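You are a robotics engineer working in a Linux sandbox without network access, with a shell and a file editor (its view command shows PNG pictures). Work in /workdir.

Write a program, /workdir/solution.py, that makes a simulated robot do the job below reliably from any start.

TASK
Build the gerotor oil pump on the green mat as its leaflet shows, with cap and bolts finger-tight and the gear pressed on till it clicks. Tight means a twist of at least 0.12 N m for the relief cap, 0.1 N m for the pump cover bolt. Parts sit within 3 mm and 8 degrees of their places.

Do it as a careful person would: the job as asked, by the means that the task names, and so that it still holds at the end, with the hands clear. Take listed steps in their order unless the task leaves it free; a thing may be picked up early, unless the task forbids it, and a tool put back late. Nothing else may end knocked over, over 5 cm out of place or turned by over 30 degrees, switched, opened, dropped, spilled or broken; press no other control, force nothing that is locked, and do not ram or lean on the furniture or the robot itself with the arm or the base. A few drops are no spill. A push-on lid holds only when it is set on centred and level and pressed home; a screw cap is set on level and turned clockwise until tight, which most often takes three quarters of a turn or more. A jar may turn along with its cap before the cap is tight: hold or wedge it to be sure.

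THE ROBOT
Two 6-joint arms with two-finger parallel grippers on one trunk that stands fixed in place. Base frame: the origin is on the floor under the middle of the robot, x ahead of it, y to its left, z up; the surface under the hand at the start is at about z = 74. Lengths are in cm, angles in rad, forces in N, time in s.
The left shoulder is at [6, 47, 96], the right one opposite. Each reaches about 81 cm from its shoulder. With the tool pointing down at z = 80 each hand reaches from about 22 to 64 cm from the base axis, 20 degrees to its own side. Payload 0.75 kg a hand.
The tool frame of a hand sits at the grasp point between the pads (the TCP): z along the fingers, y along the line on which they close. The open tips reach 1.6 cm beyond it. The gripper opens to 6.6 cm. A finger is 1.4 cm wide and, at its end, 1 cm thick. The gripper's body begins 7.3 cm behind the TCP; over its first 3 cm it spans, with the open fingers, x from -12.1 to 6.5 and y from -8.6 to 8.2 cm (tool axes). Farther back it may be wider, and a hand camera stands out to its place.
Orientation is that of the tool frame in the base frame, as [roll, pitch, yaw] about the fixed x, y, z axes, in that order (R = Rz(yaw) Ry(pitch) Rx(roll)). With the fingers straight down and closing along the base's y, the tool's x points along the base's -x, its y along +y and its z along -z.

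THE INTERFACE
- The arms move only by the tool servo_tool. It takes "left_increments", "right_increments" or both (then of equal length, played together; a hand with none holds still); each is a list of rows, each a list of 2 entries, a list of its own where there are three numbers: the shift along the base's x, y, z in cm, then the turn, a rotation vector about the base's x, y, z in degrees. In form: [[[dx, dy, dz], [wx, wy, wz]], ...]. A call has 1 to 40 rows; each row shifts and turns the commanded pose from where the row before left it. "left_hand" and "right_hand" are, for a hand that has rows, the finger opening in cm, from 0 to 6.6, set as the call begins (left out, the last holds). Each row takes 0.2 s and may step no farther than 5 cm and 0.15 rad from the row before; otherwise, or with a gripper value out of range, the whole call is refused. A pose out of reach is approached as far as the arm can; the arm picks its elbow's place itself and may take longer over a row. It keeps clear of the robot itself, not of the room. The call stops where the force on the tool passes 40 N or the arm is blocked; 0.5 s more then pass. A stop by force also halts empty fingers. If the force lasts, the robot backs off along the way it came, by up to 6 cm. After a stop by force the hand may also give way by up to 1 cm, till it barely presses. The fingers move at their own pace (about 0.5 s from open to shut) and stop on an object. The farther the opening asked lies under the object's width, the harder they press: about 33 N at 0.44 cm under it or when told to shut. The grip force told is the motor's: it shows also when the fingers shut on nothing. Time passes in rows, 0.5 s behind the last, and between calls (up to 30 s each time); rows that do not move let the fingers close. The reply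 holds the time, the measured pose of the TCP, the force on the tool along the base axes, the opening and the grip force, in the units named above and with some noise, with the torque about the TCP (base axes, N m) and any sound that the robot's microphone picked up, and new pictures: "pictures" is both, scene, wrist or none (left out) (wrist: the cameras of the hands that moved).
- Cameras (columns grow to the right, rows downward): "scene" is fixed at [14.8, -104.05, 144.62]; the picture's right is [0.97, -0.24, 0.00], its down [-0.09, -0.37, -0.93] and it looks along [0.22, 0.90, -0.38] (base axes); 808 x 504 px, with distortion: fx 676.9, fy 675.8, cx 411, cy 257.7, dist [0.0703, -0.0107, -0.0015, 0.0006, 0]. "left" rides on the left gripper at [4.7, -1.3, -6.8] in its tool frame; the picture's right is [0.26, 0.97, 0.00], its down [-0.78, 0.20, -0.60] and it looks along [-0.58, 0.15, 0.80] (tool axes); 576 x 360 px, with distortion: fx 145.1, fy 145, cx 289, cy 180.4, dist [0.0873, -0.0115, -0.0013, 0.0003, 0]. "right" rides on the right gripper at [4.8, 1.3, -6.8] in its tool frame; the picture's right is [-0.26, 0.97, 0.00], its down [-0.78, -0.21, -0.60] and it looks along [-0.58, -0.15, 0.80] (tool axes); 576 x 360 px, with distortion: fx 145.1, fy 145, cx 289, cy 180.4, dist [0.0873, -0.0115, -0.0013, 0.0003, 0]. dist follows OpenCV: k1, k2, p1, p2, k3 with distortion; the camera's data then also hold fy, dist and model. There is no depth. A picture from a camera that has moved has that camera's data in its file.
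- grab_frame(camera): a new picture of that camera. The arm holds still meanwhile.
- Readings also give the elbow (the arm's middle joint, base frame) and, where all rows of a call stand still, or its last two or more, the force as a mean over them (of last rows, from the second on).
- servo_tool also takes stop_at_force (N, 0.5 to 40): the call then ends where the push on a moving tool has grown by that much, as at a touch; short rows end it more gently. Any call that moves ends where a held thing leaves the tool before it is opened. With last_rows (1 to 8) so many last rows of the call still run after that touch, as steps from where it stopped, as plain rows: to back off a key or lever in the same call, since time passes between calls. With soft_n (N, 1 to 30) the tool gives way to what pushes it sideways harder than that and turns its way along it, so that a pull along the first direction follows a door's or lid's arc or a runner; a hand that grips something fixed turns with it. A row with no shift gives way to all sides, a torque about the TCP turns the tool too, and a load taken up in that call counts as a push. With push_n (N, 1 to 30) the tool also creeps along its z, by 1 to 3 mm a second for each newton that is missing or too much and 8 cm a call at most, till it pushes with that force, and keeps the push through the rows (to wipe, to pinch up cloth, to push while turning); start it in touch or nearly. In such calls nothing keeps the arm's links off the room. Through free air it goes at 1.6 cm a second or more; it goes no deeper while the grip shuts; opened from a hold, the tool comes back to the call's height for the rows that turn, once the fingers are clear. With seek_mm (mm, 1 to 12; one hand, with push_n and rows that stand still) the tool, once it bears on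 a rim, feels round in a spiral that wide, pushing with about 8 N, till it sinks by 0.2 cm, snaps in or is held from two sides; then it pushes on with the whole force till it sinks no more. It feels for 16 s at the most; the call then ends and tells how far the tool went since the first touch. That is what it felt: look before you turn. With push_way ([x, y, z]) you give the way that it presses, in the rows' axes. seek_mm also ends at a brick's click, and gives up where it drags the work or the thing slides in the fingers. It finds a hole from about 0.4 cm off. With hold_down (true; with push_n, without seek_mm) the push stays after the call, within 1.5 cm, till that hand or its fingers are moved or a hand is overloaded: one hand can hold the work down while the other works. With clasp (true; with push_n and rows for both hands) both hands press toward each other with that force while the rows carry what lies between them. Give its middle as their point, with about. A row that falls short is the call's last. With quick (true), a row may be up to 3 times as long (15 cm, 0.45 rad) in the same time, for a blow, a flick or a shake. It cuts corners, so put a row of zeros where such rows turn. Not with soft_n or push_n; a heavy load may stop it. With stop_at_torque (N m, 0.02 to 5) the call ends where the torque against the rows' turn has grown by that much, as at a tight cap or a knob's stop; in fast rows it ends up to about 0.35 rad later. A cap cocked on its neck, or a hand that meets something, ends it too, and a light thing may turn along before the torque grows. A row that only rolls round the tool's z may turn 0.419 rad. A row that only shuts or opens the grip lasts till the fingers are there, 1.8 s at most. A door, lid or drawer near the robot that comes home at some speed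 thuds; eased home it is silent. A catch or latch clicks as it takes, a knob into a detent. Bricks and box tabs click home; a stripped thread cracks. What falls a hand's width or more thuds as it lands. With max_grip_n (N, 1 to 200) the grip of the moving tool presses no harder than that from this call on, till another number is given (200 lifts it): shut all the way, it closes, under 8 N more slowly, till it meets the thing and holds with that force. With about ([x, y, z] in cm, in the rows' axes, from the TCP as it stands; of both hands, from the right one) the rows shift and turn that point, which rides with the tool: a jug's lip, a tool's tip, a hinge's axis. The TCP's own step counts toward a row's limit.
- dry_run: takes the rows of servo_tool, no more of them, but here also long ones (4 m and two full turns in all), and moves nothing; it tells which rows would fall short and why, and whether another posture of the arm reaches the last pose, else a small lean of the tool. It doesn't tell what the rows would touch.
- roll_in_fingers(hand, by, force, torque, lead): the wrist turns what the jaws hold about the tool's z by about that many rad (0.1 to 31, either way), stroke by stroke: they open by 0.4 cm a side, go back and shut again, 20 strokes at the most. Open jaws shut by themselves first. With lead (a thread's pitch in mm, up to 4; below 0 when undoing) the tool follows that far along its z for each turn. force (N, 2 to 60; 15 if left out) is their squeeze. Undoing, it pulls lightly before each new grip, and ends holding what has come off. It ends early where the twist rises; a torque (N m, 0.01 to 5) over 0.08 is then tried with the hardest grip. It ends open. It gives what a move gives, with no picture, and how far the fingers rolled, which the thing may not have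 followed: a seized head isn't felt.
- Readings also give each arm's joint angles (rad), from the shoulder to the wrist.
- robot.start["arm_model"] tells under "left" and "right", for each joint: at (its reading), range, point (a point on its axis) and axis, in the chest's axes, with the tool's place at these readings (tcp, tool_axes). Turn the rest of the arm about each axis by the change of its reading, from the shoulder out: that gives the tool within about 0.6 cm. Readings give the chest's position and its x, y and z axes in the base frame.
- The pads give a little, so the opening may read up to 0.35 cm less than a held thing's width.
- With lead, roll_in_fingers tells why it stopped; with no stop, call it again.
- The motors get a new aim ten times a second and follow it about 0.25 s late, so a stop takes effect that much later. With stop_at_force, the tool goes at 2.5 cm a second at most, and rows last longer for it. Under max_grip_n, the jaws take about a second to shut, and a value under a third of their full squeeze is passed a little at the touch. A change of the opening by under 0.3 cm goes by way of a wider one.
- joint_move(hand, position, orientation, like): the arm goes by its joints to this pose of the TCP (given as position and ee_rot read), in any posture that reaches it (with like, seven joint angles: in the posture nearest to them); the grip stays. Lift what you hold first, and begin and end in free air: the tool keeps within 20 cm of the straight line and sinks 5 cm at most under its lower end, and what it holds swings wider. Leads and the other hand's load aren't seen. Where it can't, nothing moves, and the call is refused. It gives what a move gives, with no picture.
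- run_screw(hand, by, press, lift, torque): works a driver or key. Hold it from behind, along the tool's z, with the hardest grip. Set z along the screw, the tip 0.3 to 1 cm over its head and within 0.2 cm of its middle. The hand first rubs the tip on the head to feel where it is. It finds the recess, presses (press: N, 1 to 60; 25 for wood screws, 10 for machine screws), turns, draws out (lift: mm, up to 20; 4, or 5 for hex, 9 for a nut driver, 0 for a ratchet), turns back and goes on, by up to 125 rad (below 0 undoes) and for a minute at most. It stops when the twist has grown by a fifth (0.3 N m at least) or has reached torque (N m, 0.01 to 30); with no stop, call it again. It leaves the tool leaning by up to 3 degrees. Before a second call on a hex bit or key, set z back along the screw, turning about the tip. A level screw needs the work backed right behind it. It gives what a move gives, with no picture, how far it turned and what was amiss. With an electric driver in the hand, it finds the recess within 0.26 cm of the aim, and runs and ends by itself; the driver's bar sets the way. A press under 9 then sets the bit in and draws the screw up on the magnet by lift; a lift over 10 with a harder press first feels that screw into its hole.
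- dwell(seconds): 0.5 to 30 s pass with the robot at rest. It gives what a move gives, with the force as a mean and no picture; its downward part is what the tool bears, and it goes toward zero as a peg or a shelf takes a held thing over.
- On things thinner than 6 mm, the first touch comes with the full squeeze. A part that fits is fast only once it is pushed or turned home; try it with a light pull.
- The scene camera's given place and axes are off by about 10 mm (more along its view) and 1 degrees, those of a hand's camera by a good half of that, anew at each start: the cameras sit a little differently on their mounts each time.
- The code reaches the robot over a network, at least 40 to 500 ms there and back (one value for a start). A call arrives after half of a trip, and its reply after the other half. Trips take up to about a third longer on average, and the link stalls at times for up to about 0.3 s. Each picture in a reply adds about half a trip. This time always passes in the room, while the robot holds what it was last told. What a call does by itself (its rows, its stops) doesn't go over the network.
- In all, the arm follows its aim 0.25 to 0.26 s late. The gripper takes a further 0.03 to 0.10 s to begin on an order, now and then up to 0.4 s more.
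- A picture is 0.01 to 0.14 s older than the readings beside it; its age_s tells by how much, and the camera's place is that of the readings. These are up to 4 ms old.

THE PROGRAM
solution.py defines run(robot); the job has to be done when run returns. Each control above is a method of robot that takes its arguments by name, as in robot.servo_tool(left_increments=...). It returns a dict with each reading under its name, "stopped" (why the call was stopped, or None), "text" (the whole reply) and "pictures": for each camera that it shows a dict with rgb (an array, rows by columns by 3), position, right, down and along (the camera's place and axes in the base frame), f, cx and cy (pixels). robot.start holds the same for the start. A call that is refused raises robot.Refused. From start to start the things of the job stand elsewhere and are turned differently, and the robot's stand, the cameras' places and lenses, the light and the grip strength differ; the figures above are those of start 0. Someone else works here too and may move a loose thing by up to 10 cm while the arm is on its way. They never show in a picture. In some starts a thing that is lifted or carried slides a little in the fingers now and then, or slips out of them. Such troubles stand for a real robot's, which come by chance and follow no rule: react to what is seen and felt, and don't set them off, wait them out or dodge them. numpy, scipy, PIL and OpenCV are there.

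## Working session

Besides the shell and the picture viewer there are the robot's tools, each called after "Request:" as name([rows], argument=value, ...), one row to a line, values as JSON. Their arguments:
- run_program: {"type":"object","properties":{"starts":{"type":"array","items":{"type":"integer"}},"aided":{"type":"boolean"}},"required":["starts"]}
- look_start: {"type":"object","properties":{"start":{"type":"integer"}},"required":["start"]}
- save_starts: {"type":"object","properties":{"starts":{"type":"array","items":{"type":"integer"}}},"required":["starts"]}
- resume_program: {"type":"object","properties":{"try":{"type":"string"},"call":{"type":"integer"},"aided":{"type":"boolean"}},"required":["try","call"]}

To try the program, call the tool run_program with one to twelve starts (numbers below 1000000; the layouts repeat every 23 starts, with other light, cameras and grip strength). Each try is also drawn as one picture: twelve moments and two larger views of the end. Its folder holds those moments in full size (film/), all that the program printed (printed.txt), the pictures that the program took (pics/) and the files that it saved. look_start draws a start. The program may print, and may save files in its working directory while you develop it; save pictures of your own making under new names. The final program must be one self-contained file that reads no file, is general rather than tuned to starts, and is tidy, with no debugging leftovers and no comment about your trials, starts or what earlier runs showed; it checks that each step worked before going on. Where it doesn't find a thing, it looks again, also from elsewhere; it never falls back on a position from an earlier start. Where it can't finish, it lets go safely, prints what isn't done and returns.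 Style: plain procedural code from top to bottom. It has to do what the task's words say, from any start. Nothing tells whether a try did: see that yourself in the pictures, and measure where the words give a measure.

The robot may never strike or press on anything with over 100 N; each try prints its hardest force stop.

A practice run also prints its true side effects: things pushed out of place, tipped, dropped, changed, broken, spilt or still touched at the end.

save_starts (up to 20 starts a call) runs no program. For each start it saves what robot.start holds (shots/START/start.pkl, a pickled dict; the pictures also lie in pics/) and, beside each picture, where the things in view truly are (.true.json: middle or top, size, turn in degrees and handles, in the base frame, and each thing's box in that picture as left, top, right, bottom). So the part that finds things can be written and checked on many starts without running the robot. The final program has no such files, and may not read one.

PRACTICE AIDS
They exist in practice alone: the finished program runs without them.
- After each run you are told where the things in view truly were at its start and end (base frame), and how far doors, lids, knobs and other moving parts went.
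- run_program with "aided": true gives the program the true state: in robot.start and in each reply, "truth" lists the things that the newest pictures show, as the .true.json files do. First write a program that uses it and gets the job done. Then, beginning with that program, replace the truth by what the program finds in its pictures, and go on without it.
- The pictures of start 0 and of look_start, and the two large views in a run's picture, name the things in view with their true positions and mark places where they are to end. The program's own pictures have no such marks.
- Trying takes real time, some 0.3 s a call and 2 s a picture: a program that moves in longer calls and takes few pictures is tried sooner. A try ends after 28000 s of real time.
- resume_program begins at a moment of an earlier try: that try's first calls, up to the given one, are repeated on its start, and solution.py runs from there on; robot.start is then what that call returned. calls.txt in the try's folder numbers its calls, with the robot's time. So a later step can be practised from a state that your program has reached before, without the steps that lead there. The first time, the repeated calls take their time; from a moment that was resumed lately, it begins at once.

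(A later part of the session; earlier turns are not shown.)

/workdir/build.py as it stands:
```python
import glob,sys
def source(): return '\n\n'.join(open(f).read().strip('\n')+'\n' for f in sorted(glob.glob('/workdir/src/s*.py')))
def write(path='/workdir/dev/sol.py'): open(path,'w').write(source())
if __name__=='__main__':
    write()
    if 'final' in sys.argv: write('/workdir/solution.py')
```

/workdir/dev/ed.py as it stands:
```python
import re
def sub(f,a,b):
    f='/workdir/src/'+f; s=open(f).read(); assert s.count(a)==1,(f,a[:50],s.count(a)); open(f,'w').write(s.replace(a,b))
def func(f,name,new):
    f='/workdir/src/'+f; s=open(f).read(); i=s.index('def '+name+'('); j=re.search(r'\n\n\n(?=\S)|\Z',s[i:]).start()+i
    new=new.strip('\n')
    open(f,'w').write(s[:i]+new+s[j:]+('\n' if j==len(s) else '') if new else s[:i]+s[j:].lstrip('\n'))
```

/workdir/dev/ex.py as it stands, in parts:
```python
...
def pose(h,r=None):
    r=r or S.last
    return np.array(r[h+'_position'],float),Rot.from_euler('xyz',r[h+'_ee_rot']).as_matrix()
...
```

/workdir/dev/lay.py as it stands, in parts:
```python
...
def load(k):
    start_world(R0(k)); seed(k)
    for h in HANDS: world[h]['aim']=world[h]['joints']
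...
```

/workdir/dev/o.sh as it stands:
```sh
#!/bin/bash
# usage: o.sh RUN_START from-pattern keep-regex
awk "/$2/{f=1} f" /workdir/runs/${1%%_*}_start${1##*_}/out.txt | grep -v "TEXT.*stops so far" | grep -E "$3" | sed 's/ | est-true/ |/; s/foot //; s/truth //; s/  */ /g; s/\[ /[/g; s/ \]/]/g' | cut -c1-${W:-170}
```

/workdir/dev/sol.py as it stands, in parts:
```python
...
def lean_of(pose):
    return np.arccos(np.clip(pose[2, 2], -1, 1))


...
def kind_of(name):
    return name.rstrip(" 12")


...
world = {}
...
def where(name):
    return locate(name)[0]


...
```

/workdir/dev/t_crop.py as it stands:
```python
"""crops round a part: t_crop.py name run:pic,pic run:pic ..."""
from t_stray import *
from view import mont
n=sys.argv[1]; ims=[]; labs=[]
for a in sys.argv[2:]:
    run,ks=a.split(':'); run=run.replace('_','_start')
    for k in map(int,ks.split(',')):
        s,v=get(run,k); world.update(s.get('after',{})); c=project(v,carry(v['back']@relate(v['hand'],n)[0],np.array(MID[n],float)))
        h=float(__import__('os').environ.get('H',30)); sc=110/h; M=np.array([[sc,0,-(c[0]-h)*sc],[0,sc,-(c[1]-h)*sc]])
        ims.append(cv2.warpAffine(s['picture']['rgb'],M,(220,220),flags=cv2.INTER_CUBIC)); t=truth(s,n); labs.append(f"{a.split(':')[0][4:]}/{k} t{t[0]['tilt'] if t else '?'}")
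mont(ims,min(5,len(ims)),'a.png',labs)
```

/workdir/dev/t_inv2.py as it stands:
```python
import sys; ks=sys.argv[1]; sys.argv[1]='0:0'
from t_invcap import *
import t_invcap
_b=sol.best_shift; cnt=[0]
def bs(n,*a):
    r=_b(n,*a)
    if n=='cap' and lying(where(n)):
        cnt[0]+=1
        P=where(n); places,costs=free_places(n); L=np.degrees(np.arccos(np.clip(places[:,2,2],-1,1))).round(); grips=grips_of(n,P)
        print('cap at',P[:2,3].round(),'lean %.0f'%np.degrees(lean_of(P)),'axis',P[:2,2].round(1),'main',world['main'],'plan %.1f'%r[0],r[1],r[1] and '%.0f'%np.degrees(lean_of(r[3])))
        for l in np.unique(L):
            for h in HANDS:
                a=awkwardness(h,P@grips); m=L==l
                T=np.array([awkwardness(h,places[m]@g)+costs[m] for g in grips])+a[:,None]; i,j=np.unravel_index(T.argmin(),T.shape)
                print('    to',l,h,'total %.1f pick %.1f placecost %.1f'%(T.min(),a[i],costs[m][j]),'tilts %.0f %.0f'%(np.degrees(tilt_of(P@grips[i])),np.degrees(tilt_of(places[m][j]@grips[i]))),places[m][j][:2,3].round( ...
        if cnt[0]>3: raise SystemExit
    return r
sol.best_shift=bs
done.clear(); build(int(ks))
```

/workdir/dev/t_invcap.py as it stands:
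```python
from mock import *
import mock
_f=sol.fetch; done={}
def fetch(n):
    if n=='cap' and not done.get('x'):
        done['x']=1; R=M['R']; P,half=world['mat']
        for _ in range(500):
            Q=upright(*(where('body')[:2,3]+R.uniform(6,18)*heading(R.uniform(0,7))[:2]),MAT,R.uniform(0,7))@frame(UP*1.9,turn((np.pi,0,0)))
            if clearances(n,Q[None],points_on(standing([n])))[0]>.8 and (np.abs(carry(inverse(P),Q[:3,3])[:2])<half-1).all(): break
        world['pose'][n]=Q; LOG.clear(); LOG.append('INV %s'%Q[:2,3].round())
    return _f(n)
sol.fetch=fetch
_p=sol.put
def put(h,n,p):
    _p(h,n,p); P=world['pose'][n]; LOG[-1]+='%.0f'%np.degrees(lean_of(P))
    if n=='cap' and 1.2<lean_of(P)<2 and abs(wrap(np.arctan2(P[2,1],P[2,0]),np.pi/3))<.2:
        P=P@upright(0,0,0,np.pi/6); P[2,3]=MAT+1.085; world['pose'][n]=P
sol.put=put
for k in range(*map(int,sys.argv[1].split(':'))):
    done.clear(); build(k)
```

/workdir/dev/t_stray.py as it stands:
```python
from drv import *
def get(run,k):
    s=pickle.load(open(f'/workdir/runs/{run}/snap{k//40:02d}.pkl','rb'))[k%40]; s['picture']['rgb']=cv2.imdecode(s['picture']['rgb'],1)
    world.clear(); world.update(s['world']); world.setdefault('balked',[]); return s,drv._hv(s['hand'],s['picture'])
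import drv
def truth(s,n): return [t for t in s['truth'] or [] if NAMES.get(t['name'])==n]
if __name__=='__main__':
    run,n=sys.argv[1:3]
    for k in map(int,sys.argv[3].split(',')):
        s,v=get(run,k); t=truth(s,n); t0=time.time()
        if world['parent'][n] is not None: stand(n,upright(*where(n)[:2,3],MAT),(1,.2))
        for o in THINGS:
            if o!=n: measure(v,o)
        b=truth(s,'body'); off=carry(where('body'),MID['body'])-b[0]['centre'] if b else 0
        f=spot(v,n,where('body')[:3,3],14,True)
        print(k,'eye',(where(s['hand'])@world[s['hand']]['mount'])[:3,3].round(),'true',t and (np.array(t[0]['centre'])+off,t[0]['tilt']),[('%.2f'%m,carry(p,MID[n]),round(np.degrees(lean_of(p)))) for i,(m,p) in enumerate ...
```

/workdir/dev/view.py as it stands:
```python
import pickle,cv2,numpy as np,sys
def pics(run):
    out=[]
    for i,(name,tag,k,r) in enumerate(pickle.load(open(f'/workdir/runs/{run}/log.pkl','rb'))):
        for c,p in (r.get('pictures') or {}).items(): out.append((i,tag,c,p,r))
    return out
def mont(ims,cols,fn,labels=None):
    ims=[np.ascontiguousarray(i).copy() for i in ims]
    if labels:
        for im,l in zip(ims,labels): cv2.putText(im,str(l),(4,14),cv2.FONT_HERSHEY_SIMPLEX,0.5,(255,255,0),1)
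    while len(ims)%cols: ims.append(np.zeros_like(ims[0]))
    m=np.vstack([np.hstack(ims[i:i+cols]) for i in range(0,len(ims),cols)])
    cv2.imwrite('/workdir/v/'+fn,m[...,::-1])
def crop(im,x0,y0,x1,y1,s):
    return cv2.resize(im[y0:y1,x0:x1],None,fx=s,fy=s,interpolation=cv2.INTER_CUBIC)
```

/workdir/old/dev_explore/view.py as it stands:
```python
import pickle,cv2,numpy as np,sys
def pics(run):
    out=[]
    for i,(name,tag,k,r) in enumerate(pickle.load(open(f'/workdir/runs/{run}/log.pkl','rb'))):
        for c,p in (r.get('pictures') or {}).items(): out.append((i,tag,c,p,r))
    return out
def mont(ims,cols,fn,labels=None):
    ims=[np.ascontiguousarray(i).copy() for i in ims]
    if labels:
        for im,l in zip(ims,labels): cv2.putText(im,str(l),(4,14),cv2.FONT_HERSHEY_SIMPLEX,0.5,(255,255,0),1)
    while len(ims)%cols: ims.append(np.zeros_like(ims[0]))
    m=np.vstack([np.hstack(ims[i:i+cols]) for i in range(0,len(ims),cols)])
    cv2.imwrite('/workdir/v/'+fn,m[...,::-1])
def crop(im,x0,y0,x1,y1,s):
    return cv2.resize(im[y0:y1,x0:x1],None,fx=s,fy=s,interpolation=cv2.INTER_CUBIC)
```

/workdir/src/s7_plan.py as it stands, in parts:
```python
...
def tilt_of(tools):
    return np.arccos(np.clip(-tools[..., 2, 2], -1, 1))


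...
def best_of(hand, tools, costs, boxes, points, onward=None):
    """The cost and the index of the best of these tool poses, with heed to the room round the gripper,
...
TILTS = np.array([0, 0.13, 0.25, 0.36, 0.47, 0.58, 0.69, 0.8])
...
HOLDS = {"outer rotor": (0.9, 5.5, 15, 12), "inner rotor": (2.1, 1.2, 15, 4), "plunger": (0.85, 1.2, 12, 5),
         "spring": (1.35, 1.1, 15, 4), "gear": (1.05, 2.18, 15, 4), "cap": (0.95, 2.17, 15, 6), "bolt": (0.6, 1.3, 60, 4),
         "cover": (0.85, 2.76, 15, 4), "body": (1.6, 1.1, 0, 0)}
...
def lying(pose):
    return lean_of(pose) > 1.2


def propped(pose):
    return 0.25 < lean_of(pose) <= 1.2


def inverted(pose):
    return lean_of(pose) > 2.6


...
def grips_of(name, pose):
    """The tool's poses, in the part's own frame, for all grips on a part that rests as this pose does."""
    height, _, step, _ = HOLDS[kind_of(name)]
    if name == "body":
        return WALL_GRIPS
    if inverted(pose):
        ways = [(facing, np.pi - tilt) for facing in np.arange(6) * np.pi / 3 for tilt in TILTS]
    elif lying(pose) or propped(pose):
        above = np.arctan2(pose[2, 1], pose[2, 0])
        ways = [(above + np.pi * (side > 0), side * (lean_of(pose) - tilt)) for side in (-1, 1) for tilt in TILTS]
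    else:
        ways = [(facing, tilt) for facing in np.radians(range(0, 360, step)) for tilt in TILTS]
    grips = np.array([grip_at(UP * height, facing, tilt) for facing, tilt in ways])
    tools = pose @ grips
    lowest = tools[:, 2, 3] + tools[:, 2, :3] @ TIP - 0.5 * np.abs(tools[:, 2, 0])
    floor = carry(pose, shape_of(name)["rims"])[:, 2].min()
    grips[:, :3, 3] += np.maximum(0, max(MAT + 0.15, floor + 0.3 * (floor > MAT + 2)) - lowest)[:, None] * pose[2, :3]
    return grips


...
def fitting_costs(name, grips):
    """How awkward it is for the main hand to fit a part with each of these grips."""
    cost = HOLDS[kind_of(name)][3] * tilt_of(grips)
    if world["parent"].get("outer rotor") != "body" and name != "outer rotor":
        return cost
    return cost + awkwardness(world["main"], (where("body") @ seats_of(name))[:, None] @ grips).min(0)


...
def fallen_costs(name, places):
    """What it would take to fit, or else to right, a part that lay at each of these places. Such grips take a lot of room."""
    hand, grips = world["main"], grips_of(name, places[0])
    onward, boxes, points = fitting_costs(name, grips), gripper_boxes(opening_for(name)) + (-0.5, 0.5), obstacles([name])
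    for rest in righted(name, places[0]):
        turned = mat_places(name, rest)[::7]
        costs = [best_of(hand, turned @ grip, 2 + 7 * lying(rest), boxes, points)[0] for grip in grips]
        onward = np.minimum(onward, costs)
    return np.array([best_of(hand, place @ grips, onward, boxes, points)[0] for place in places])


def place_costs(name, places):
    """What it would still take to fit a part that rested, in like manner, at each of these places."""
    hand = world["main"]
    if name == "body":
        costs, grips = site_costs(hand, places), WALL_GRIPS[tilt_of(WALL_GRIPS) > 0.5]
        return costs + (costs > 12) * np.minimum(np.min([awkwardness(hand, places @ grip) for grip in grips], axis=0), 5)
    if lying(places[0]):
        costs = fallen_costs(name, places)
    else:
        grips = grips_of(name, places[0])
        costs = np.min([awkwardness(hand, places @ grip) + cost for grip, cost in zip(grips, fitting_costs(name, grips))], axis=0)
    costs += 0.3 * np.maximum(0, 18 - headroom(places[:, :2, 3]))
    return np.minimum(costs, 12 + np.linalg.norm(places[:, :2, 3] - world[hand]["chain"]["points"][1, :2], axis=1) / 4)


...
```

```bash
cd /workdir/dev; export OMP_NUM_THREADS=1 OPENBLAS_NUM_THREADS=1; pkill -f t_invcap; python3 - <<'EOF'
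from ed import *
sub('s7_plan.py','''        costs = [best_of(hand, turned @ grip, 2 + 7 * lying(rest), boxes, points)[0] for grip in grips]
        onward = np.minimum(onward, costs)
''','''        onward = np.minimum(onward, [best_of(hand, turned @ grip, 4, boxes, points)[0] for grip in grips])
''')
sub('s7_plan.py','''    return np.minimum(costs, 12 + np.linalg.norm(places[:, :2, 3] - world[hand]["chain"]["points"][1, :2], axis=1) / 4)
''','''    far = np.linalg.norm(places[:, :2, 3] - world[hand]["chain"]["points"][1, :2], axis=1)
    return np.minimum(costs, 12 + far / 4) + 30 * inverted(places[0])
''')
EOF
python3 ../build.py
(timeout 500 python3 -u t_invcap.py 0:12 > /tmp/i1.txt 2>&1 &); timeout 500 python3 -u t_invcap.py 12:23 > /tmp/i2.txt 2>&1; sleep 45; sed -e 's/ cov:.* \([0-9]*s\)$/ \1/' /tmp/i1.txt /tmp/i2.txt | cut -c1-130
```

```text
0 INV [55. 10.] 60s
1 INV [ 59. -28.] cap:r0>180 cap:r40>90 ? way to get at the cap ? way to get at the cap ? way to get at the cap !! there is no way
2 INV [43.  3.] cap:r40>90 cap:l46/-0.9 7s
3 INV [ 38. -10.] cap:r0>180 cap:r40>90 gea:r0>0 ? way to get at the cap ? way to get at the cap ? way to get at the cap !! there 
4 INV [51. -8.] cap:r40>90 cap:r0>90 cap:r40>0 cap:r0/-0.0 8s
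5 INV [ 56. -14.] cap:r14>180 cap:r40>90 30s
6 INV [55. 21.] cap:l40>90 cap:l0>90 cap:l40>0 cap:l0/0.0 8s
7 INV [52. 30.] cap:l40>90 cap:l0>90 cap:l46/0.6 6s
12 INV [ 39. -11.] cap:l40>90 cap:r0>90 cap:r40>0 cap:r0/-0.0 10s
13 INV [ 56. -12.] cap:r7>180 cap:r40>90 cap:l40>0 cap:r0/0.0 13s
14 INV [52. -4.] cap:r40>90 cap:l40>0 cap:l0/-0.0 9s
15 INV [57. 25.] cap:l40>90 cap:l0>90 cap:l40>0 cap:l0/0.0 10s
16 INV [49.  2.] cap:l40>90 cap:r46/0.7 7s
17 INV [ 47. -29.] cap:r0>180 cap:r40>90 14s
18 INV [38. 24.] cap:l0>180 cap:r40>90 cap:l46/0.5 8s
19 INV [40.  2.] cap:r40>90 cap:l40/-1.2 8s
20 INV [40.  1.] cap:r40>90 cap:l46/-0.7 6s
21 INV [58. 15.] cap:l21>180 cap:r40>90 cap:l46/-1.0 11s
22 INV [43.  3.] cap:l0>180 cap:l40>90 11s
```

```bash
cd /workdir/dev; export OMP_NUM_THREADS=1 OPENBLAS_NUM_THREADS=1; tail -4 /tmp/i1.txt | cut -c1-200; grep "^5 \|^0 " /tmp/i1.txt | cut -c1-200; grep "^17 \|^22 " /tmp/i2.txt | cut -c1-200; python3 t_inv2.py 1 | tail -12 & python3 t_inv2.py 0 > /tmp/i4.txt; wait; head -8 /tmp/i4.txt
```

```text
4 INV [51. -8.] cap:r40>90 cap:r0>90 cap:r40>0 cap:r0/-0.0 cov:l27>0 cov:r0/0.0 bol1:r0/-0.0 bol2:r0/0.0 gea:r0/-0.0 8s
5 INV [ 56. -14.] cap:r14>180 cap:r40>90 cov:l33>0 cov:r14>0 cov:r14>0 cov:r14>0 ?e brought within reach cov:r14>0 cov:r14>0 cov:r14>0 cov:r14>0 cov:r14>0 cov:r14>0 ?e brought within reach cov:r14>0 c
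6 INV [55. 21.] cap:l40>90 cap:l0>90 cap:l40>0 cap:l0/0.0 cov:l0/-0.0 bol1:l0/0.0 bol2:l0/-0.0 gea:r0>0 gea:l0/-0.0 8s
7 INV [52. 30.] cap:l40>90 cap:l0>90 cap:l46/0.6 cov:l0/-0.0 bol1:l0/0.0 bol2:l0/-0.0 gea:l14/-0.0 6s
0 INV [55. 10.] cov:l21>0 gea:l27>0 cov:l21>0 gea:l14>0 cov:l21>0 gea:l7>0 ?e brought within reach cov:r14>0 gea:l7>0 cov:r14>0 gea:l7>0 cov:l21>0 gea:l7>0 ?e brought within reach cov:l21>0 gea:l7>0 c
5 INV [ 56. -14.] cap:r14>180 cap:r40>90 cov:l33>0 cov:r14>0 cov:r14>0 cov:r14>0 ?e brought within reach cov:r14>0 cov:r14>0 cov:r14>0 cov:r14>0 cov:r14>0 cov:r14>0 ?e brought within reach cov:r14>0 c
17 INV [ 47. -29.] cap:r0>180 cap:r40>90 cov:r33[1.1/2.0]>0 ? way to get at the cap ? way to get at the cap ? way to get at the cap !! there is no way to get at the cap 14s
22 INV [43.  3.] cap:l0>180 cap:l40>90 cov:l40[0.7/0.0]>0 ? way to get at the cap ? way to get at the cap ? way to get at the cap !! there is no way to get at the cap 11s
    to 180.0 left total inf pick inf placecost 61.9 tilts 0 0 [33. 10.] best_grip inf put 40.5
    to 180.0 right total 39.1 pick 0.1 placecost 38.9 tilts 0 0 [ 35. -28.] best_grip 0.2 put 39.1
cap at [51. -9.] lean 90 axis [1. 0.] main right plan inf None None
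    to 0.0 left total inf pick inf placecost 6.7 tilts 0 90 [33. 10.] best_grip inf put inf
    to 0.0 right total inf pick inf placecost 6.7 tilts 0 90 [33. 10.] best_grip inf put inf
    to 90.0 left total inf pick inf placecost 29.9 tilts 0 0 [43. 10.] best_grip inf put 28.9
    to 90.0 right total inf pick inf placecost 29.9 tilts 0 0 [43. 10.] best_grip inf put 9.6
cap at [51. -9.] lean 90 axis [1. 0.] main right plan inf None None
    to 0.0 left total inf pick inf placecost 6.7 tilts 0 90 [33. 10.] best_grip inf put inf
    to 0.0 right total inf pick inf placecost 6.7 tilts 0 90 [33. 10.] best_grip inf put inf
    to 90.0 left total inf pick inf placecost 29.9 tilts 0 0 [43. 10.] best_grip inf put 28.9
    to 90.0 right total inf pick inf placecost 29.9 tilts 0 0 [43. 10.] best_grip inf put 9.6
cap at [55. 10.] lean 180 axis [-0.  0.] main left plan inf None None
    to 90.0 left total 18.8 pick 2.0 placecost 12.5 tilts 40 50 [51. 18.] best_grip inf put 29.6
    to 90.0 right total inf pick inf placecost 26.2 tilts 0 90 [49. 20.] best_grip inf put inf
    to 180.0 left total 43.4 pick 1.2 placecost 41.2 tilts 14 14 [51. 20.] best_grip inf put 42.2
    to 180.0 right total inf pick inf placecost 44.5 tilts 0 0 [33. 20.] best_grip inf put 42.1
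cap at [55. 10.] lean 180 axis [-0.  0.] main left plan inf None None
    to 90.0 left total 18.7 pick 2.0 placecost 12.4 tilts 40 50 [51. 18.] best_grip inf put 29.6
    to 90.0 right total inf pick inf placecost 26.2 tilts 0 90 [49. 20.] best_grip inf put inf
```

```bash
cd /workdir/dev; export OMP_NUM_THREADS=1 OPENBLAS_NUM_THREADS=1; pkill -f t_invcap; python3 - <<'EOF'
from ed import *
sub('s7_plan.py','''    if inverted(pose):
        ways = [(facing, np.pi - tilt) for facing in np.arange(6) * np.pi / 3 for tilt in TILTS]
    elif lying(pose) or propped(pose):
        above = np.arctan2(pose[2, 1], pose[2, 0])
        ways = [(above + np.pi * (side > 0), side * (lean_of(pose) - tilt)) for side in (-1, 1) for tilt in TILTS]
    else:
        ways = [(facing, tilt) for facing in np.radians(range(0, 360, step)) for tilt in TILTS]
''','''    if lying(pose) or propped(pose):
        above, tilts = np.arctan2(pose[2, 1], pose[2, 0]), np.r_[TILTS, -TILTS[2::2]]
        ways = [(above + np.pi * (side > 0), side * (lean_of(pose) - tilt)) for side in (-1, 1) for tilt in tilts]
    else:
        ways = [(facing, np.pi - tilt if inverted(pose) else tilt) for facing in np.radians(range(0, 360, step)) for tilt in TILTS]
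''')
EOF
grep -n "lying(" ../src/*.py | cut -c1-190
```

```text
../src/s7_plan.py:121:def lying(pose):
../src/s7_plan.py:158:    if lying(pose) or propped(pose):
../src/s7_plan.py:218:    if name == "cap" and not lying(where(name)):
../src/s7_plan.py:291:    if lying(places[0]):
../src/s7_plan.py:337:    if lying(pose) or (not rests and world["parent"][name] in HANDS):
../src/s7_plan.py:341:        places = mat_places(name, rest)[::5 if lying(rest) else 1]
../src/s9_job.py:104:        stand(name, pose, (0.3, 0.1), 0.002 + 0.05 * lying(pose))
../src/s9_job.py:197:        if plan[1] and (length(gap(plan[3], where(name))) > 1.5 or lying(where(name))):
../src/s9z_run.py:268:        if for_good or can_stand(name) or hand != world["main"] or lying(where(name)):
```

```bash
cd /workdir/dev; export OMP_NUM_THREADS=1 OPENBLAS_NUM_THREADS=1; python3 - <<'EOF'
from ed import *
sub('s7_plan.py','''    if lying(pose) or propped(pose):
        above, tilts''','''    if propped(pose) or (lying(pose) and not inverted(pose)):
        above, tilts''')
sub('s7_plan.py','''    if name == "cap" and not lying(where(name)):''','''    if name == "cap" and abs(where(name)[2, 2]) > 0.4:''')
EOF
python3 ../build.py
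(timeout 500 python3 -u t_invcap.py 0:12 > /tmp/i1.txt 2>&1 &); timeout 500 python3 -u t_invcap.py 12:23 > /tmp/i2.txt 2>&1; sleep 45; cut -c1-110 /tmp/i1.txt /tmp/i2.txt
```

```text
0 INV [55. 10.] cap:l14>180 cap:l40>90 cap:l0>90 cap:l40>0 cap:l0/-0.0 cov:l21/0.2 bol1:l0/0.0 bol2:l0/-0.0 ge
1 INV [ 59. -28.] cap:r0>180 cap:r40>90 cap:r14>90 cap:r40>0 cap:r0/0.0 cov:l46[1.3/12.5]>0 cov:r0/-0.0 bol1:r
2 INV [43.  3.] cap:r40>90 cap:l46/-0.9 cov:l21/0.2 bol1:l0/0.0 bol2:l0/-0.0 gea:r7>0 gea:l0/-0.0 7s
3 INV [ 38. -10.] cap:r0>180 cap:r40>90 cap:r14>90 cap:r40>0 cap:r0/-0.0 cov:l27>0 cov:r0/0.0 bol1:r0/0.0 bol2
4 INV [51. -8.] cap:r40>90 cap:r0>90 cap:r40>0 cap:r0/-0.0 cov:l27>0 cov:r0/0.0 bol1:r0/-0.0 bol2:r0/0.0 gea:r
5 INV [ 56. -14.] cap:r14>180 cap:r40>90 cap:r40>90 cap:r0>90 cap:r40>0 cap:r0/-0.0 cov:l33>0 cov:r7/-0.1 bol1
6 INV [55. 21.] cap:l40>90 cap:l0>90 cap:l40>0 cap:l0/0.0 cov:l0/-0.0 bol1:l0/0.0 bol2:l0/-0.0 gea:r0>0 gea:l0
7 INV [52. 30.] cap:l40>90 cap:l0>90 cap:l46/0.6 cov:l0/-0.0 bol1:l0/0.0 bol2:l0/-0.0 gea:l14/-0.0 7s
8 INV [52.  5.] cap:l14>180 cap:l40>90 cap:l14>90 cap:l40>0 cap:l0/0.0 cov:l14/0.2 bol1:l0/0.0 bol2:l0/-0.0 ge
9 INV [ 43. -31.] cap:r0>180 cap:r40>90 cap:r0>90 cap:r40>0 cap:r0/0.0 cov:r0/-0.0 bol1:r0/0.0 bol2:r0/-0.0 ge
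10 INV [57. -4.] cap:r33>180 cap:r40>90 cap:r40>90 cap:r14>90 cap:r33/1.3 cov:l27>0 cov:r21/-0.4 bol1:r7/-0.1 
11 INV [ 42. -16.] cap:r0>180 cap:r40>90 cap:r0>90 cap:r40>0 cap:r0/0.0 cov:l40[0.2/12.5]>0 cov:r0/-0.0 bol1:r
12 INV [ 39. -11.] cap:l40>90 cap:r0>90 cap:r40>0 cap:r0/-0.0 cov:r33>0 cov:r0/-0.0 bol1:r0/-0.0 bol2:r0/0.0 g
13 INV [ 56. -12.] cap:r7>180 cap:r40>90 cap:l40>0 cap:r0/0.0 cov:l21>0 cov:r0/-0.0 bol1:r0/-0.0 bol2:r0/0.0 g
14 INV [52. -4.] cap:r40>90 cap:l40>0 cap:l0/-0.0 cov:l0/0.0 bol1:l0/0.0 bol2:l0/-0.0 gea:l21/-0.1 10s
15 INV [57. 25.] cap:l40>90 cap:l0>90 cap:l40>0 cap:l0/0.0 cov:l33[0.4/11.0]>0 cov:l0/0.0 bol1:l0/-0.0 bol2:l0
16 INV [49.  2.] cap:l40>90 cap:r46/0.7 cov:l40[0.9/12.5]>0 cov:r7/0.1 bol1:r7/0.1 bol2:r0/-0.0 gea:r0/0.0 8s
17 INV [ 47. -29.] cap:r0>180 cap:r40>90 cap:r40>90 cap:r40>0 cap:r0/-0.0 cov:r33[0.9/2.0]/0.8 bol1:r0/0.0 bol
18 INV [38. 24.] cap:l0>180 cap:r40>90 cap:l46/0.5 cov:l27>0 cov:l0/0.0 bol1:l0/0.0 bol2:l0/-0.0 gea:l0/0.0 9s
19 INV [40.  2.] cap:r40>90 cap:l40/-1.2 cov:l27/0.5 bol1:l0/-0.0 bol2:l0/0.0 gea:r40[0.4/12.5]>0 gea:l0/-0.0 
20 INV [40.  1.] cap:r40>90 cap:l46/-0.7 cov:l27>0 cov:l0/-0.0 bol1:l0/-0.0 bol2:l0/0.0 gea:l0/0.0 7s
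21 INV [58. 15.] cap:l21>180 cap:r40>90 cap:l46/-1.0 cov:l21/0.4 bol1:l0/0.0 bol2:l0/-0.0 gea:r21>0 gea:l7/-0.
22 INV [43.  3.] cap:l0>180 cap:l40>90 cap:l27>90 cap:l0>90 cap:l40>0 cap:l0/0.0 cov:l40[0.7/0.0]/-1.3 bol1:l0
```

```bash
cd /workdir; for f in runs/02[5-9]_*/out.txt runs/03*_*/out.txt; do grep -H "^# pick.*t[4-9][0-9] \|^# pick.*t1[0-9][0-9] " $f | cut -c1-100; done | sed 's/runs.//; s/.out.txt:# pick//' | awk '{print $1,$2,$3,$(NF-1),$NF}' | grep -i "cap\|plunger\|spring\|bolt" | head -50
```

```text
026_start552 right cap 1.5]t90 @490
026_start552 right cap 1.1]t90 @544
026_start552 left cap 2.4]t50 @581
026_start727 left spring 1.5]t90 @500
026_start727 left spring 1.5]t90 @543
026_start727 left spring 2.8]t50 @584
026_start727 left spring 2.8]t50 @658
026_start727 left spring 1.9]t90 @734
026_start727 left spring 1.5]t90 @761
026_start727 left spring 2.5]t50 @804
031_start952 right cap 1.5]t90 @421
031_start952 right cap 2.4]t50 @456
```

```bash
cd /workdir; W=150 dev/o.sh 031_952 "# pick right cap.*t90" "^#|lowered|Trouble|seated|in hand" | head -24; echo; W=150 dev/o.sh 026_727 "# pick left spring.*t90" "^# (pick|put|insert)|lowered|Trouble|seated" | head -40; grep -l "plunger.*t90" runs/*/out.txt | tr '\n' ' '
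```

```text
# pick right cap [-1.2 0.7 1.5]t90 @421
 lowered 0.10 miss [-0.08 -0.02] p 0.9
 in hand cap [1.54 0.01 1.46] axis [-1. -0.01 0.01] w 2.43
 in hand cap [1.54 0.01 1.46] axis [-1. -0.01 0.01] w 2.43
# put right cap [42.1 -5.7 75.1]t90 @438
 in hand cap [1.53 0.04 1.47] axis [-1. -0.04 0.] w 2.43
 lowered 0.28 miss [0.04 0.03] p 4.4
# inspect cap @453
# pick right cap [-0.8 0.5 2.4]t50 @456
 lowered 0.07 miss [-0.15 0.03] p 1.0
 in hand cap [0.88 0.04 2.7] axis [-0.78 -0.02 -0.62] w 2.49
 in hand cap [0.88 0.04 2.7] axis [-0.78 -0.02 -0.62] w 2.49
# put right cap [46. -5.7 74.]t0 @472
 in hand cap [0.95 0.02 2.73] axis [-0.79 -0.02 -0.62] w 2.44
 lowered 0.17 miss [0. 0.05] p 4.0
# inspect cap @495
# pick right cap [0.2 0. 2.6]t0 @500
 lowered 0.11 miss [-0.12 -0.11] p 0.0
 in hand cap [0.32 0. 2.63] axis [-0. 0.01 -1.] w 2.12
 in hand cap [0.32 0. 2.63] axis [-0. 0.01 -1.] w 2.12
# insert cap @518
 in hand cap [0.32 -0. 2.64] axis [-0. 0.01 -1.] w 2.12
 lowered 0.03 miss [-0.01 0.04] p 0.0
# check_home cap @533

# pick left spring [-1.4 0. 1.5]t90 @500
 lowered 0.08 miss [0.04 0.04] p 0.0
# put left spring [40.1 11.4 74.5]t90 @519
 lowered 0.22 miss [-0.03 0.06] p 4.1
# pick left spring [-1.4 0. 1.5]t90 @543
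 lowered 0.07 miss [0. 0.06] p 2.4
# put left spring [40.1 11.4 74.5]t90 @561
 lowered 0.12 miss [0. 0.09] p 1.9
# pick left spring [-1.1 -0. 2.8]t50 @584
 lowered 0.31 miss [0. 0.16] p 4.5
 lowered 0.37 miss [0.06 0.14] p 4.1
Trouble: the fingers met something on their way to the spring @608
 seated False [0. 5.83 2.2] lean 0 yaw 0
# pick left spring [-1.1 -0. 2.8]t50 @658
 lowered 0.34 miss [-0.04 0.13] p 4.0
 lowered 0.33 miss [0. 0.07] p 4.5
 lowered 0.36 miss [-0.09 0.17] p 4.3
Trouble: the fingers met something on their way to the spring @687
 seated False [0. 5.83 2.2] lean 0 yaw 0
# pick left spring [-1.4 0. 1.9]t90 @734
Trouble: the spring is not where it was @738
# pick left spring [-1.4 0. 1.5]t90 @761
 lowered -0.08 miss [0.13 -0.14] p -0.0
# put left spring [37.4 11.4 74.5]t90 @778
 lowered 0.17 miss [-0.06 0.1] p 4.9
# pick left spring [-1.3 -0. 2.5]t50 @804
 lowered -0.10 miss [0.02 0.01] p 0.3
# insert spring @823
 lowered 0.26 miss [-0.05 0.1] p 5.0
 seated True [0. 5.83 2.2] lean 0 yaw -140
# pick left cap [0.1 -0.2 2.6]t0 @849
 lowered 0.04 miss [0.04 0.] p 3.4
# insert cap @870
 lowered 0.12 miss [0.03 0.03] p 0.0
 seated True [0. 5.83 3.85] lean 0 yaw 101
 lowered -0.07 miss [0.17 -0.13] p 0.1
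 seated True [0. 5.83 3.15] lean 0 yaw 161
# pick left cover [-0.1 0.1 2.5]t0 @987
 lowered 0.11 miss [0.02 0.04] p 0.0
# insert cover @1006
runs/020_start12/out.txt runs/022_start107/out.txt runs/022_start141/out.txt runs/022_start288/out.txt runs/023_start141/out.txt runs/024_start288/out.txt runs/024_start376/out.txt runs/024_start451/out.txt runs/025_start600/out.txt runs/026_start552/out.txt runs/026_start652/out.txt runs/026_start751/out.txt runs/026_start849/out.txt runs/030_start923/out.txt runs/030_start928/out.txt runs/030_start932/out.txt runs/030_start939/out.txt runs/031_start943/out.txt runs/031_start945/out.txt runs/031_start948/out.txt runs/031_start957/out.txt runs/031_start958/out.txt runs/031_start960/out.txt 
```

```bash
cd /workdir/dev; export OMP_NUM_THREADS=1 OPENBLAS_NUM_THREADS=1; python3 - <<'EOF'
from ed import *
sub('s7_plan.py','''    cost = HOLDS[kind_of(name)][3] * tilt_of(grips)
    if world''','''    cost = HOLDS[kind_of(name)][3] * tilt_of(grips) + 4 * (name == "cap") * (tilt_of(grips) > 0.75)
    if world''')
EOF
python3 ../build.py; cd ..; grep -H "^# pick.* plunger" runs/*/out.txt | grep -v "t0 \|t7 \|t14 \|t21 \|t27 \|t33 \|t40 " | cut -c1-100; grep -h "plunger" runs/031_start957/out.txt | head -8 | cut -c1-200; python3 - <<'EOF'
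import json,glob
print([t for t in json.load(open(glob.glob('shots/0/pics/*scene*.true.json')[0])) if 'plunger' in str(t)] if isinstance(json.load(open(glob.glob('shots/0/pics/*scene*.true.json')[0])),list) else str(json.load(open(glob.glob('shots/0/pics/*scene*.true.json')[0])))[:600])
EOF
```

```text
runs/020_start12/out.txt:# pick right plunger [-1.3  0.   1.9]t57 @110
runs/020_start12/out.txt:# pick right plunger [-1.1  0.   2.3]t50 @163
runs/020_start12/out.txt:# pick right plunger [-1.1  0.   2.3]t50 @178
runs/022_start107/out.txt:# pick left plunger [-1.4 -0.   1.9]t57 @312
runs/022_start288/out.txt:# pick right plunger [-1.3 -0.   1.9]t57 @121
runs/022_start288/out.txt:# pick right plunger [-1.3 -0.   1.9]t57 @134
runs/022_start288/out.txt:# pick right plunger [-1.3  0.   1.9]t57 @148
runs/022_start288/out.txt:# pick right plunger [-1.3 -0.   1.9]t57 @162
runs/022_start288/out.txt:# pick right plunger [-1.3 -0.   1.9]t57 @216
runs/022_start288/out.txt:# pick right plunger [-1.3 -0.   1.9]t57 @229
runs/022_start288/out.txt:# pick right plunger [-1.3 -0.   1.9]t57 @243
runs/022_start288/out.txt:# pick right plunger [-1.3  0.   1.9]t57 @257
runs/022_start288/out.txt:# pick right plunger [-1.3 -0.   1.9]t57 @271
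   spot plunger 0.83[61.6 16.9 74. ]t0
  pic 5 call 32 left body:0.84/150/1 cap:0.83/90/0 plunger:0.75/23/0 gear:0.76/141/0 body:0.84/151/1 cap:0.83/91/0 plunger:0.75/23/0
  pic 7 call 36 left cap:0.83/23/0 plunger:0.77/15/0 spring:0.85/11/0 body:0.85/237/0 gear:0.77/74/0 cover:0.94/212/1 rack:0.86/236/0 bolt 1:0.77/38/0 bolt 2:0.76/30/0 outer rotor:0.87/74/1 cap:0.83/2
  pic 8 call 38 left plunger:0.76/17/0 spring:0.79/30/0 cap:0.85/12/0 body:0.88/389/0 gear:0.72/170/0 rack:0.81/158/0 bolt 2:0.78/28/0 plunger:0.76/17/0 spring:0.79/30/0 cap:0.86/12/0
  pic 9 call 43 right bolt 2:0.77/4/0 spring:0.73/12/0 plunger:0.84/13/0 body:0.87/183/0 gear:0.69/26/0 rack:0.70/108/0 cap:0.81/27/0 bolt 2:0.79/4/0 spring:0.72/12/0 plunger:0.82/12/0
  pic 12 call 51 right cover:0.80/257/3 outer rotor:0.73/16/2 gear:0.67/58/1 plunger:0.69/17/1
  pic 24 call 111 left body:0.82/412/1 outer rotor:0.71/241/0 cover:0.74/191/1 rack:0.49/211/1 cap:0.77/38/0 inner rotor:0.78/28/0 bolt 2:0.04/32/0 spring:0.67/31/0 plunger:0.03/11/0
  pic 25 call 113 left body:0.81/376/0 outer rotor:0.69/230/1 cover:0.73/202/1 rack:0.37/211/0 cap:0.75/38/0 inner rotor:0.76/33/0 bolt 2:0.05/33/0 spring:0.12/31/0 plunger:0.05/8/0 rack:0.37/211/0
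{'time_s': 0.0, 'things': [{'name': 'pump body', 'centre': [50.9, -5.9, 76.0], 'size': [12.0, 12.2, 4.1], 'yaw': 86.0, 'tilt': 0, 'foot_top_z': [74.0, 78.1], 'box': [434, 382, 502, 432]}, {'name': 'outer rotor', 'centre': [65.4, -5.4, 74.7], 'size': [5.5, 5.6, 1.4], 'yaw': 160.0, 'tilt': 0, 'foot_top_z': [74.0, 75.4], 'box': [523, 388, 555, 410]}, {'name': 'inner rotor with shaft', 'centre': [37.5, 15.1, 78.2], 'size': [3.6, 3.6, 6.6], 'yaw': -65.0, 'tilt': 0, 'foot_top_z': [74.9, 81.5], 'box': [366, 331, 381, 360]}, {'name': 'pump cover', 'centre': [62.2, 15.3, 75.0], 'size': [12.0, 8.0, 2.0]
```

```bash
cd /workdir/dev; export OMP_NUM_THREADS=1 OPENBLAS_NUM_THREADS=1; grep -n "pic .*plunger" ../runs/020_start12/out.txt | awk '{print $3,$5}' | tr '\n' ';' | cut -c1-400; echo; grep -n "pic .*plunger" ../runs/022_start107/out.txt | awk '{print $3,$5}' | tr '\n' ';' | cut -c1-500; python3 - <<'EOF'
import json,glob
d=json.load(open(glob.glob('../shots/0/pics/*scene*.true.json')[0]))
print([t for t in d['things'] if 'plunger' in t['name'] or 'spring' in t['name']])
EOF
```

```text
1 12;2 14;5 28;6 31;7 34;10 46;11 48;13 56;14 60;16 73;21 93;22 99;25 113;26 115;27 124;28 126;29 133;30 145;32 153;35 168;38 181;42 201;43 203;44 212;45 214;46 220;47 221;48 228;49 234;50 241;58 279;59 282;

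10 42;11 44;13 48;16 56;18 61;26 97;27 100;28 102;29 107;30 109;35 136;36 138;37 145;38 147;40 164;42 170;43 172;44 178;45 180;48 196;49 204;50 206;52 222;54 228;60 254;61 260;63 272;64 274;65 284;66 286;68 300;71 315;72 317;73 325;74 327;75 332;76 348;78 352;79 354;80 360;81 362;82 367;83 374;97 440;
[{'name': 'brass relief plunger', 'centre': [58.8, -18.2, 74.8], 'size': [1.2, 1.2, 1.6], 'yaw': 1.0, 'tilt': 0, 'foot_top_z': [74.0, 75.6], 'box': [530, 438, 538, 449]}, {'name': 'red relief spring', 'centre': [37.5, -4.5, 76.1], 'size': [1.1, 1.1, 2.4], 'yaw': -90.0, 'tilt': 0, 'foot_top_z': [74.9, 77.3], 'box': [391, 400, 397, 410]}]
```

```bash
cd /workdir/dev; export OMP_NUM_THREADS=1 OPENBLAS_NUM_THREADS=1; ls ../runs/020_start12 ../runs/022_start107 | head -30 | tr '\n' ' '; H=16 python3 t_crop.py plunger 022_107:68,71,72,73,74,75,76,78,79,80 2>&1 | tail -3
```

```text
../runs/020_start12: calls.txt film.png moves.pkl out.txt printed.txt solution.py  ../runs/022_start107: calls.txt film.png moves.pkl out.txt printed.txt solution.py     s=pickle.load(open(f'/workdir/runs/{run}/snap{k//40:02d}.pkl','rb'))[k%40]; s['picture']['rgb']=cv2.imdecode(s['picture']['rgb'],1)
                  ~~~~^^^^^^^^^^^^^^^^^^^^^^^^^^^^^^^^^^^^^^^^^^^^^^^^^
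FileNotFoundError: [Errno 2] No such file or directory: '/workdir/runs/022_start107/snap01.pkl'
```

View /workdir/v/a.png

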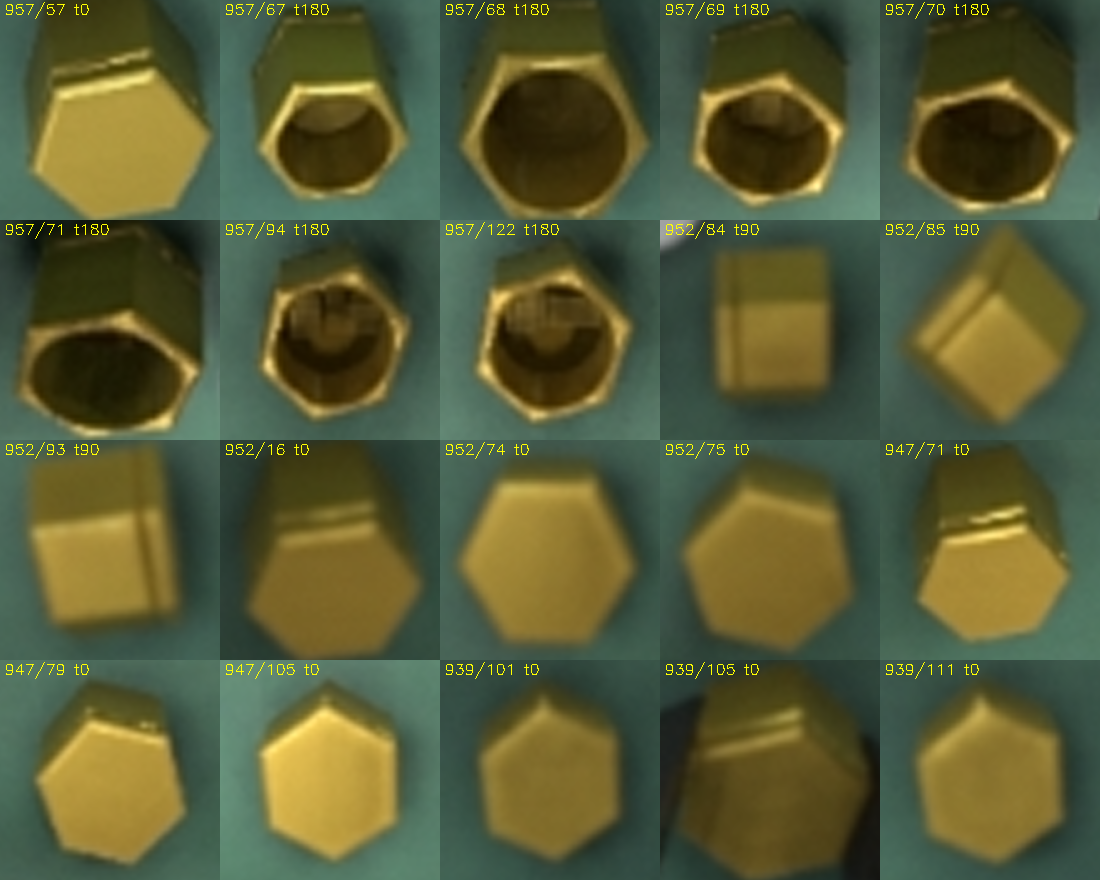

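```bash
cd /workdir/dev; export OMP_NUM_THREADS=1 OPENBLAS_NUM_THREADS=1; for r in 031_start947 031_start957; do sed -n '/# inspect plunger/,/# check_home plunger/p' ../runs/$r/out.txt | grep "pic " | awk '{print $2}' | head -9| tr '\n' ','; echo; done > /tmp/pl.txt; cat /tmp/pl.txt; H=17 python3 t_crop.py plunger 031_947:$(sed -n 1p /tmp/pl.txt | cut -d, -f1-5) 031_957:$(sed -n 2p /tmp/pl.txt | cut -d, -f1-5) 2>&1 | tail -3
```

```text
53,54,55,56,57,58,59,60,
39,40,41,42,43,44,45,46,
```

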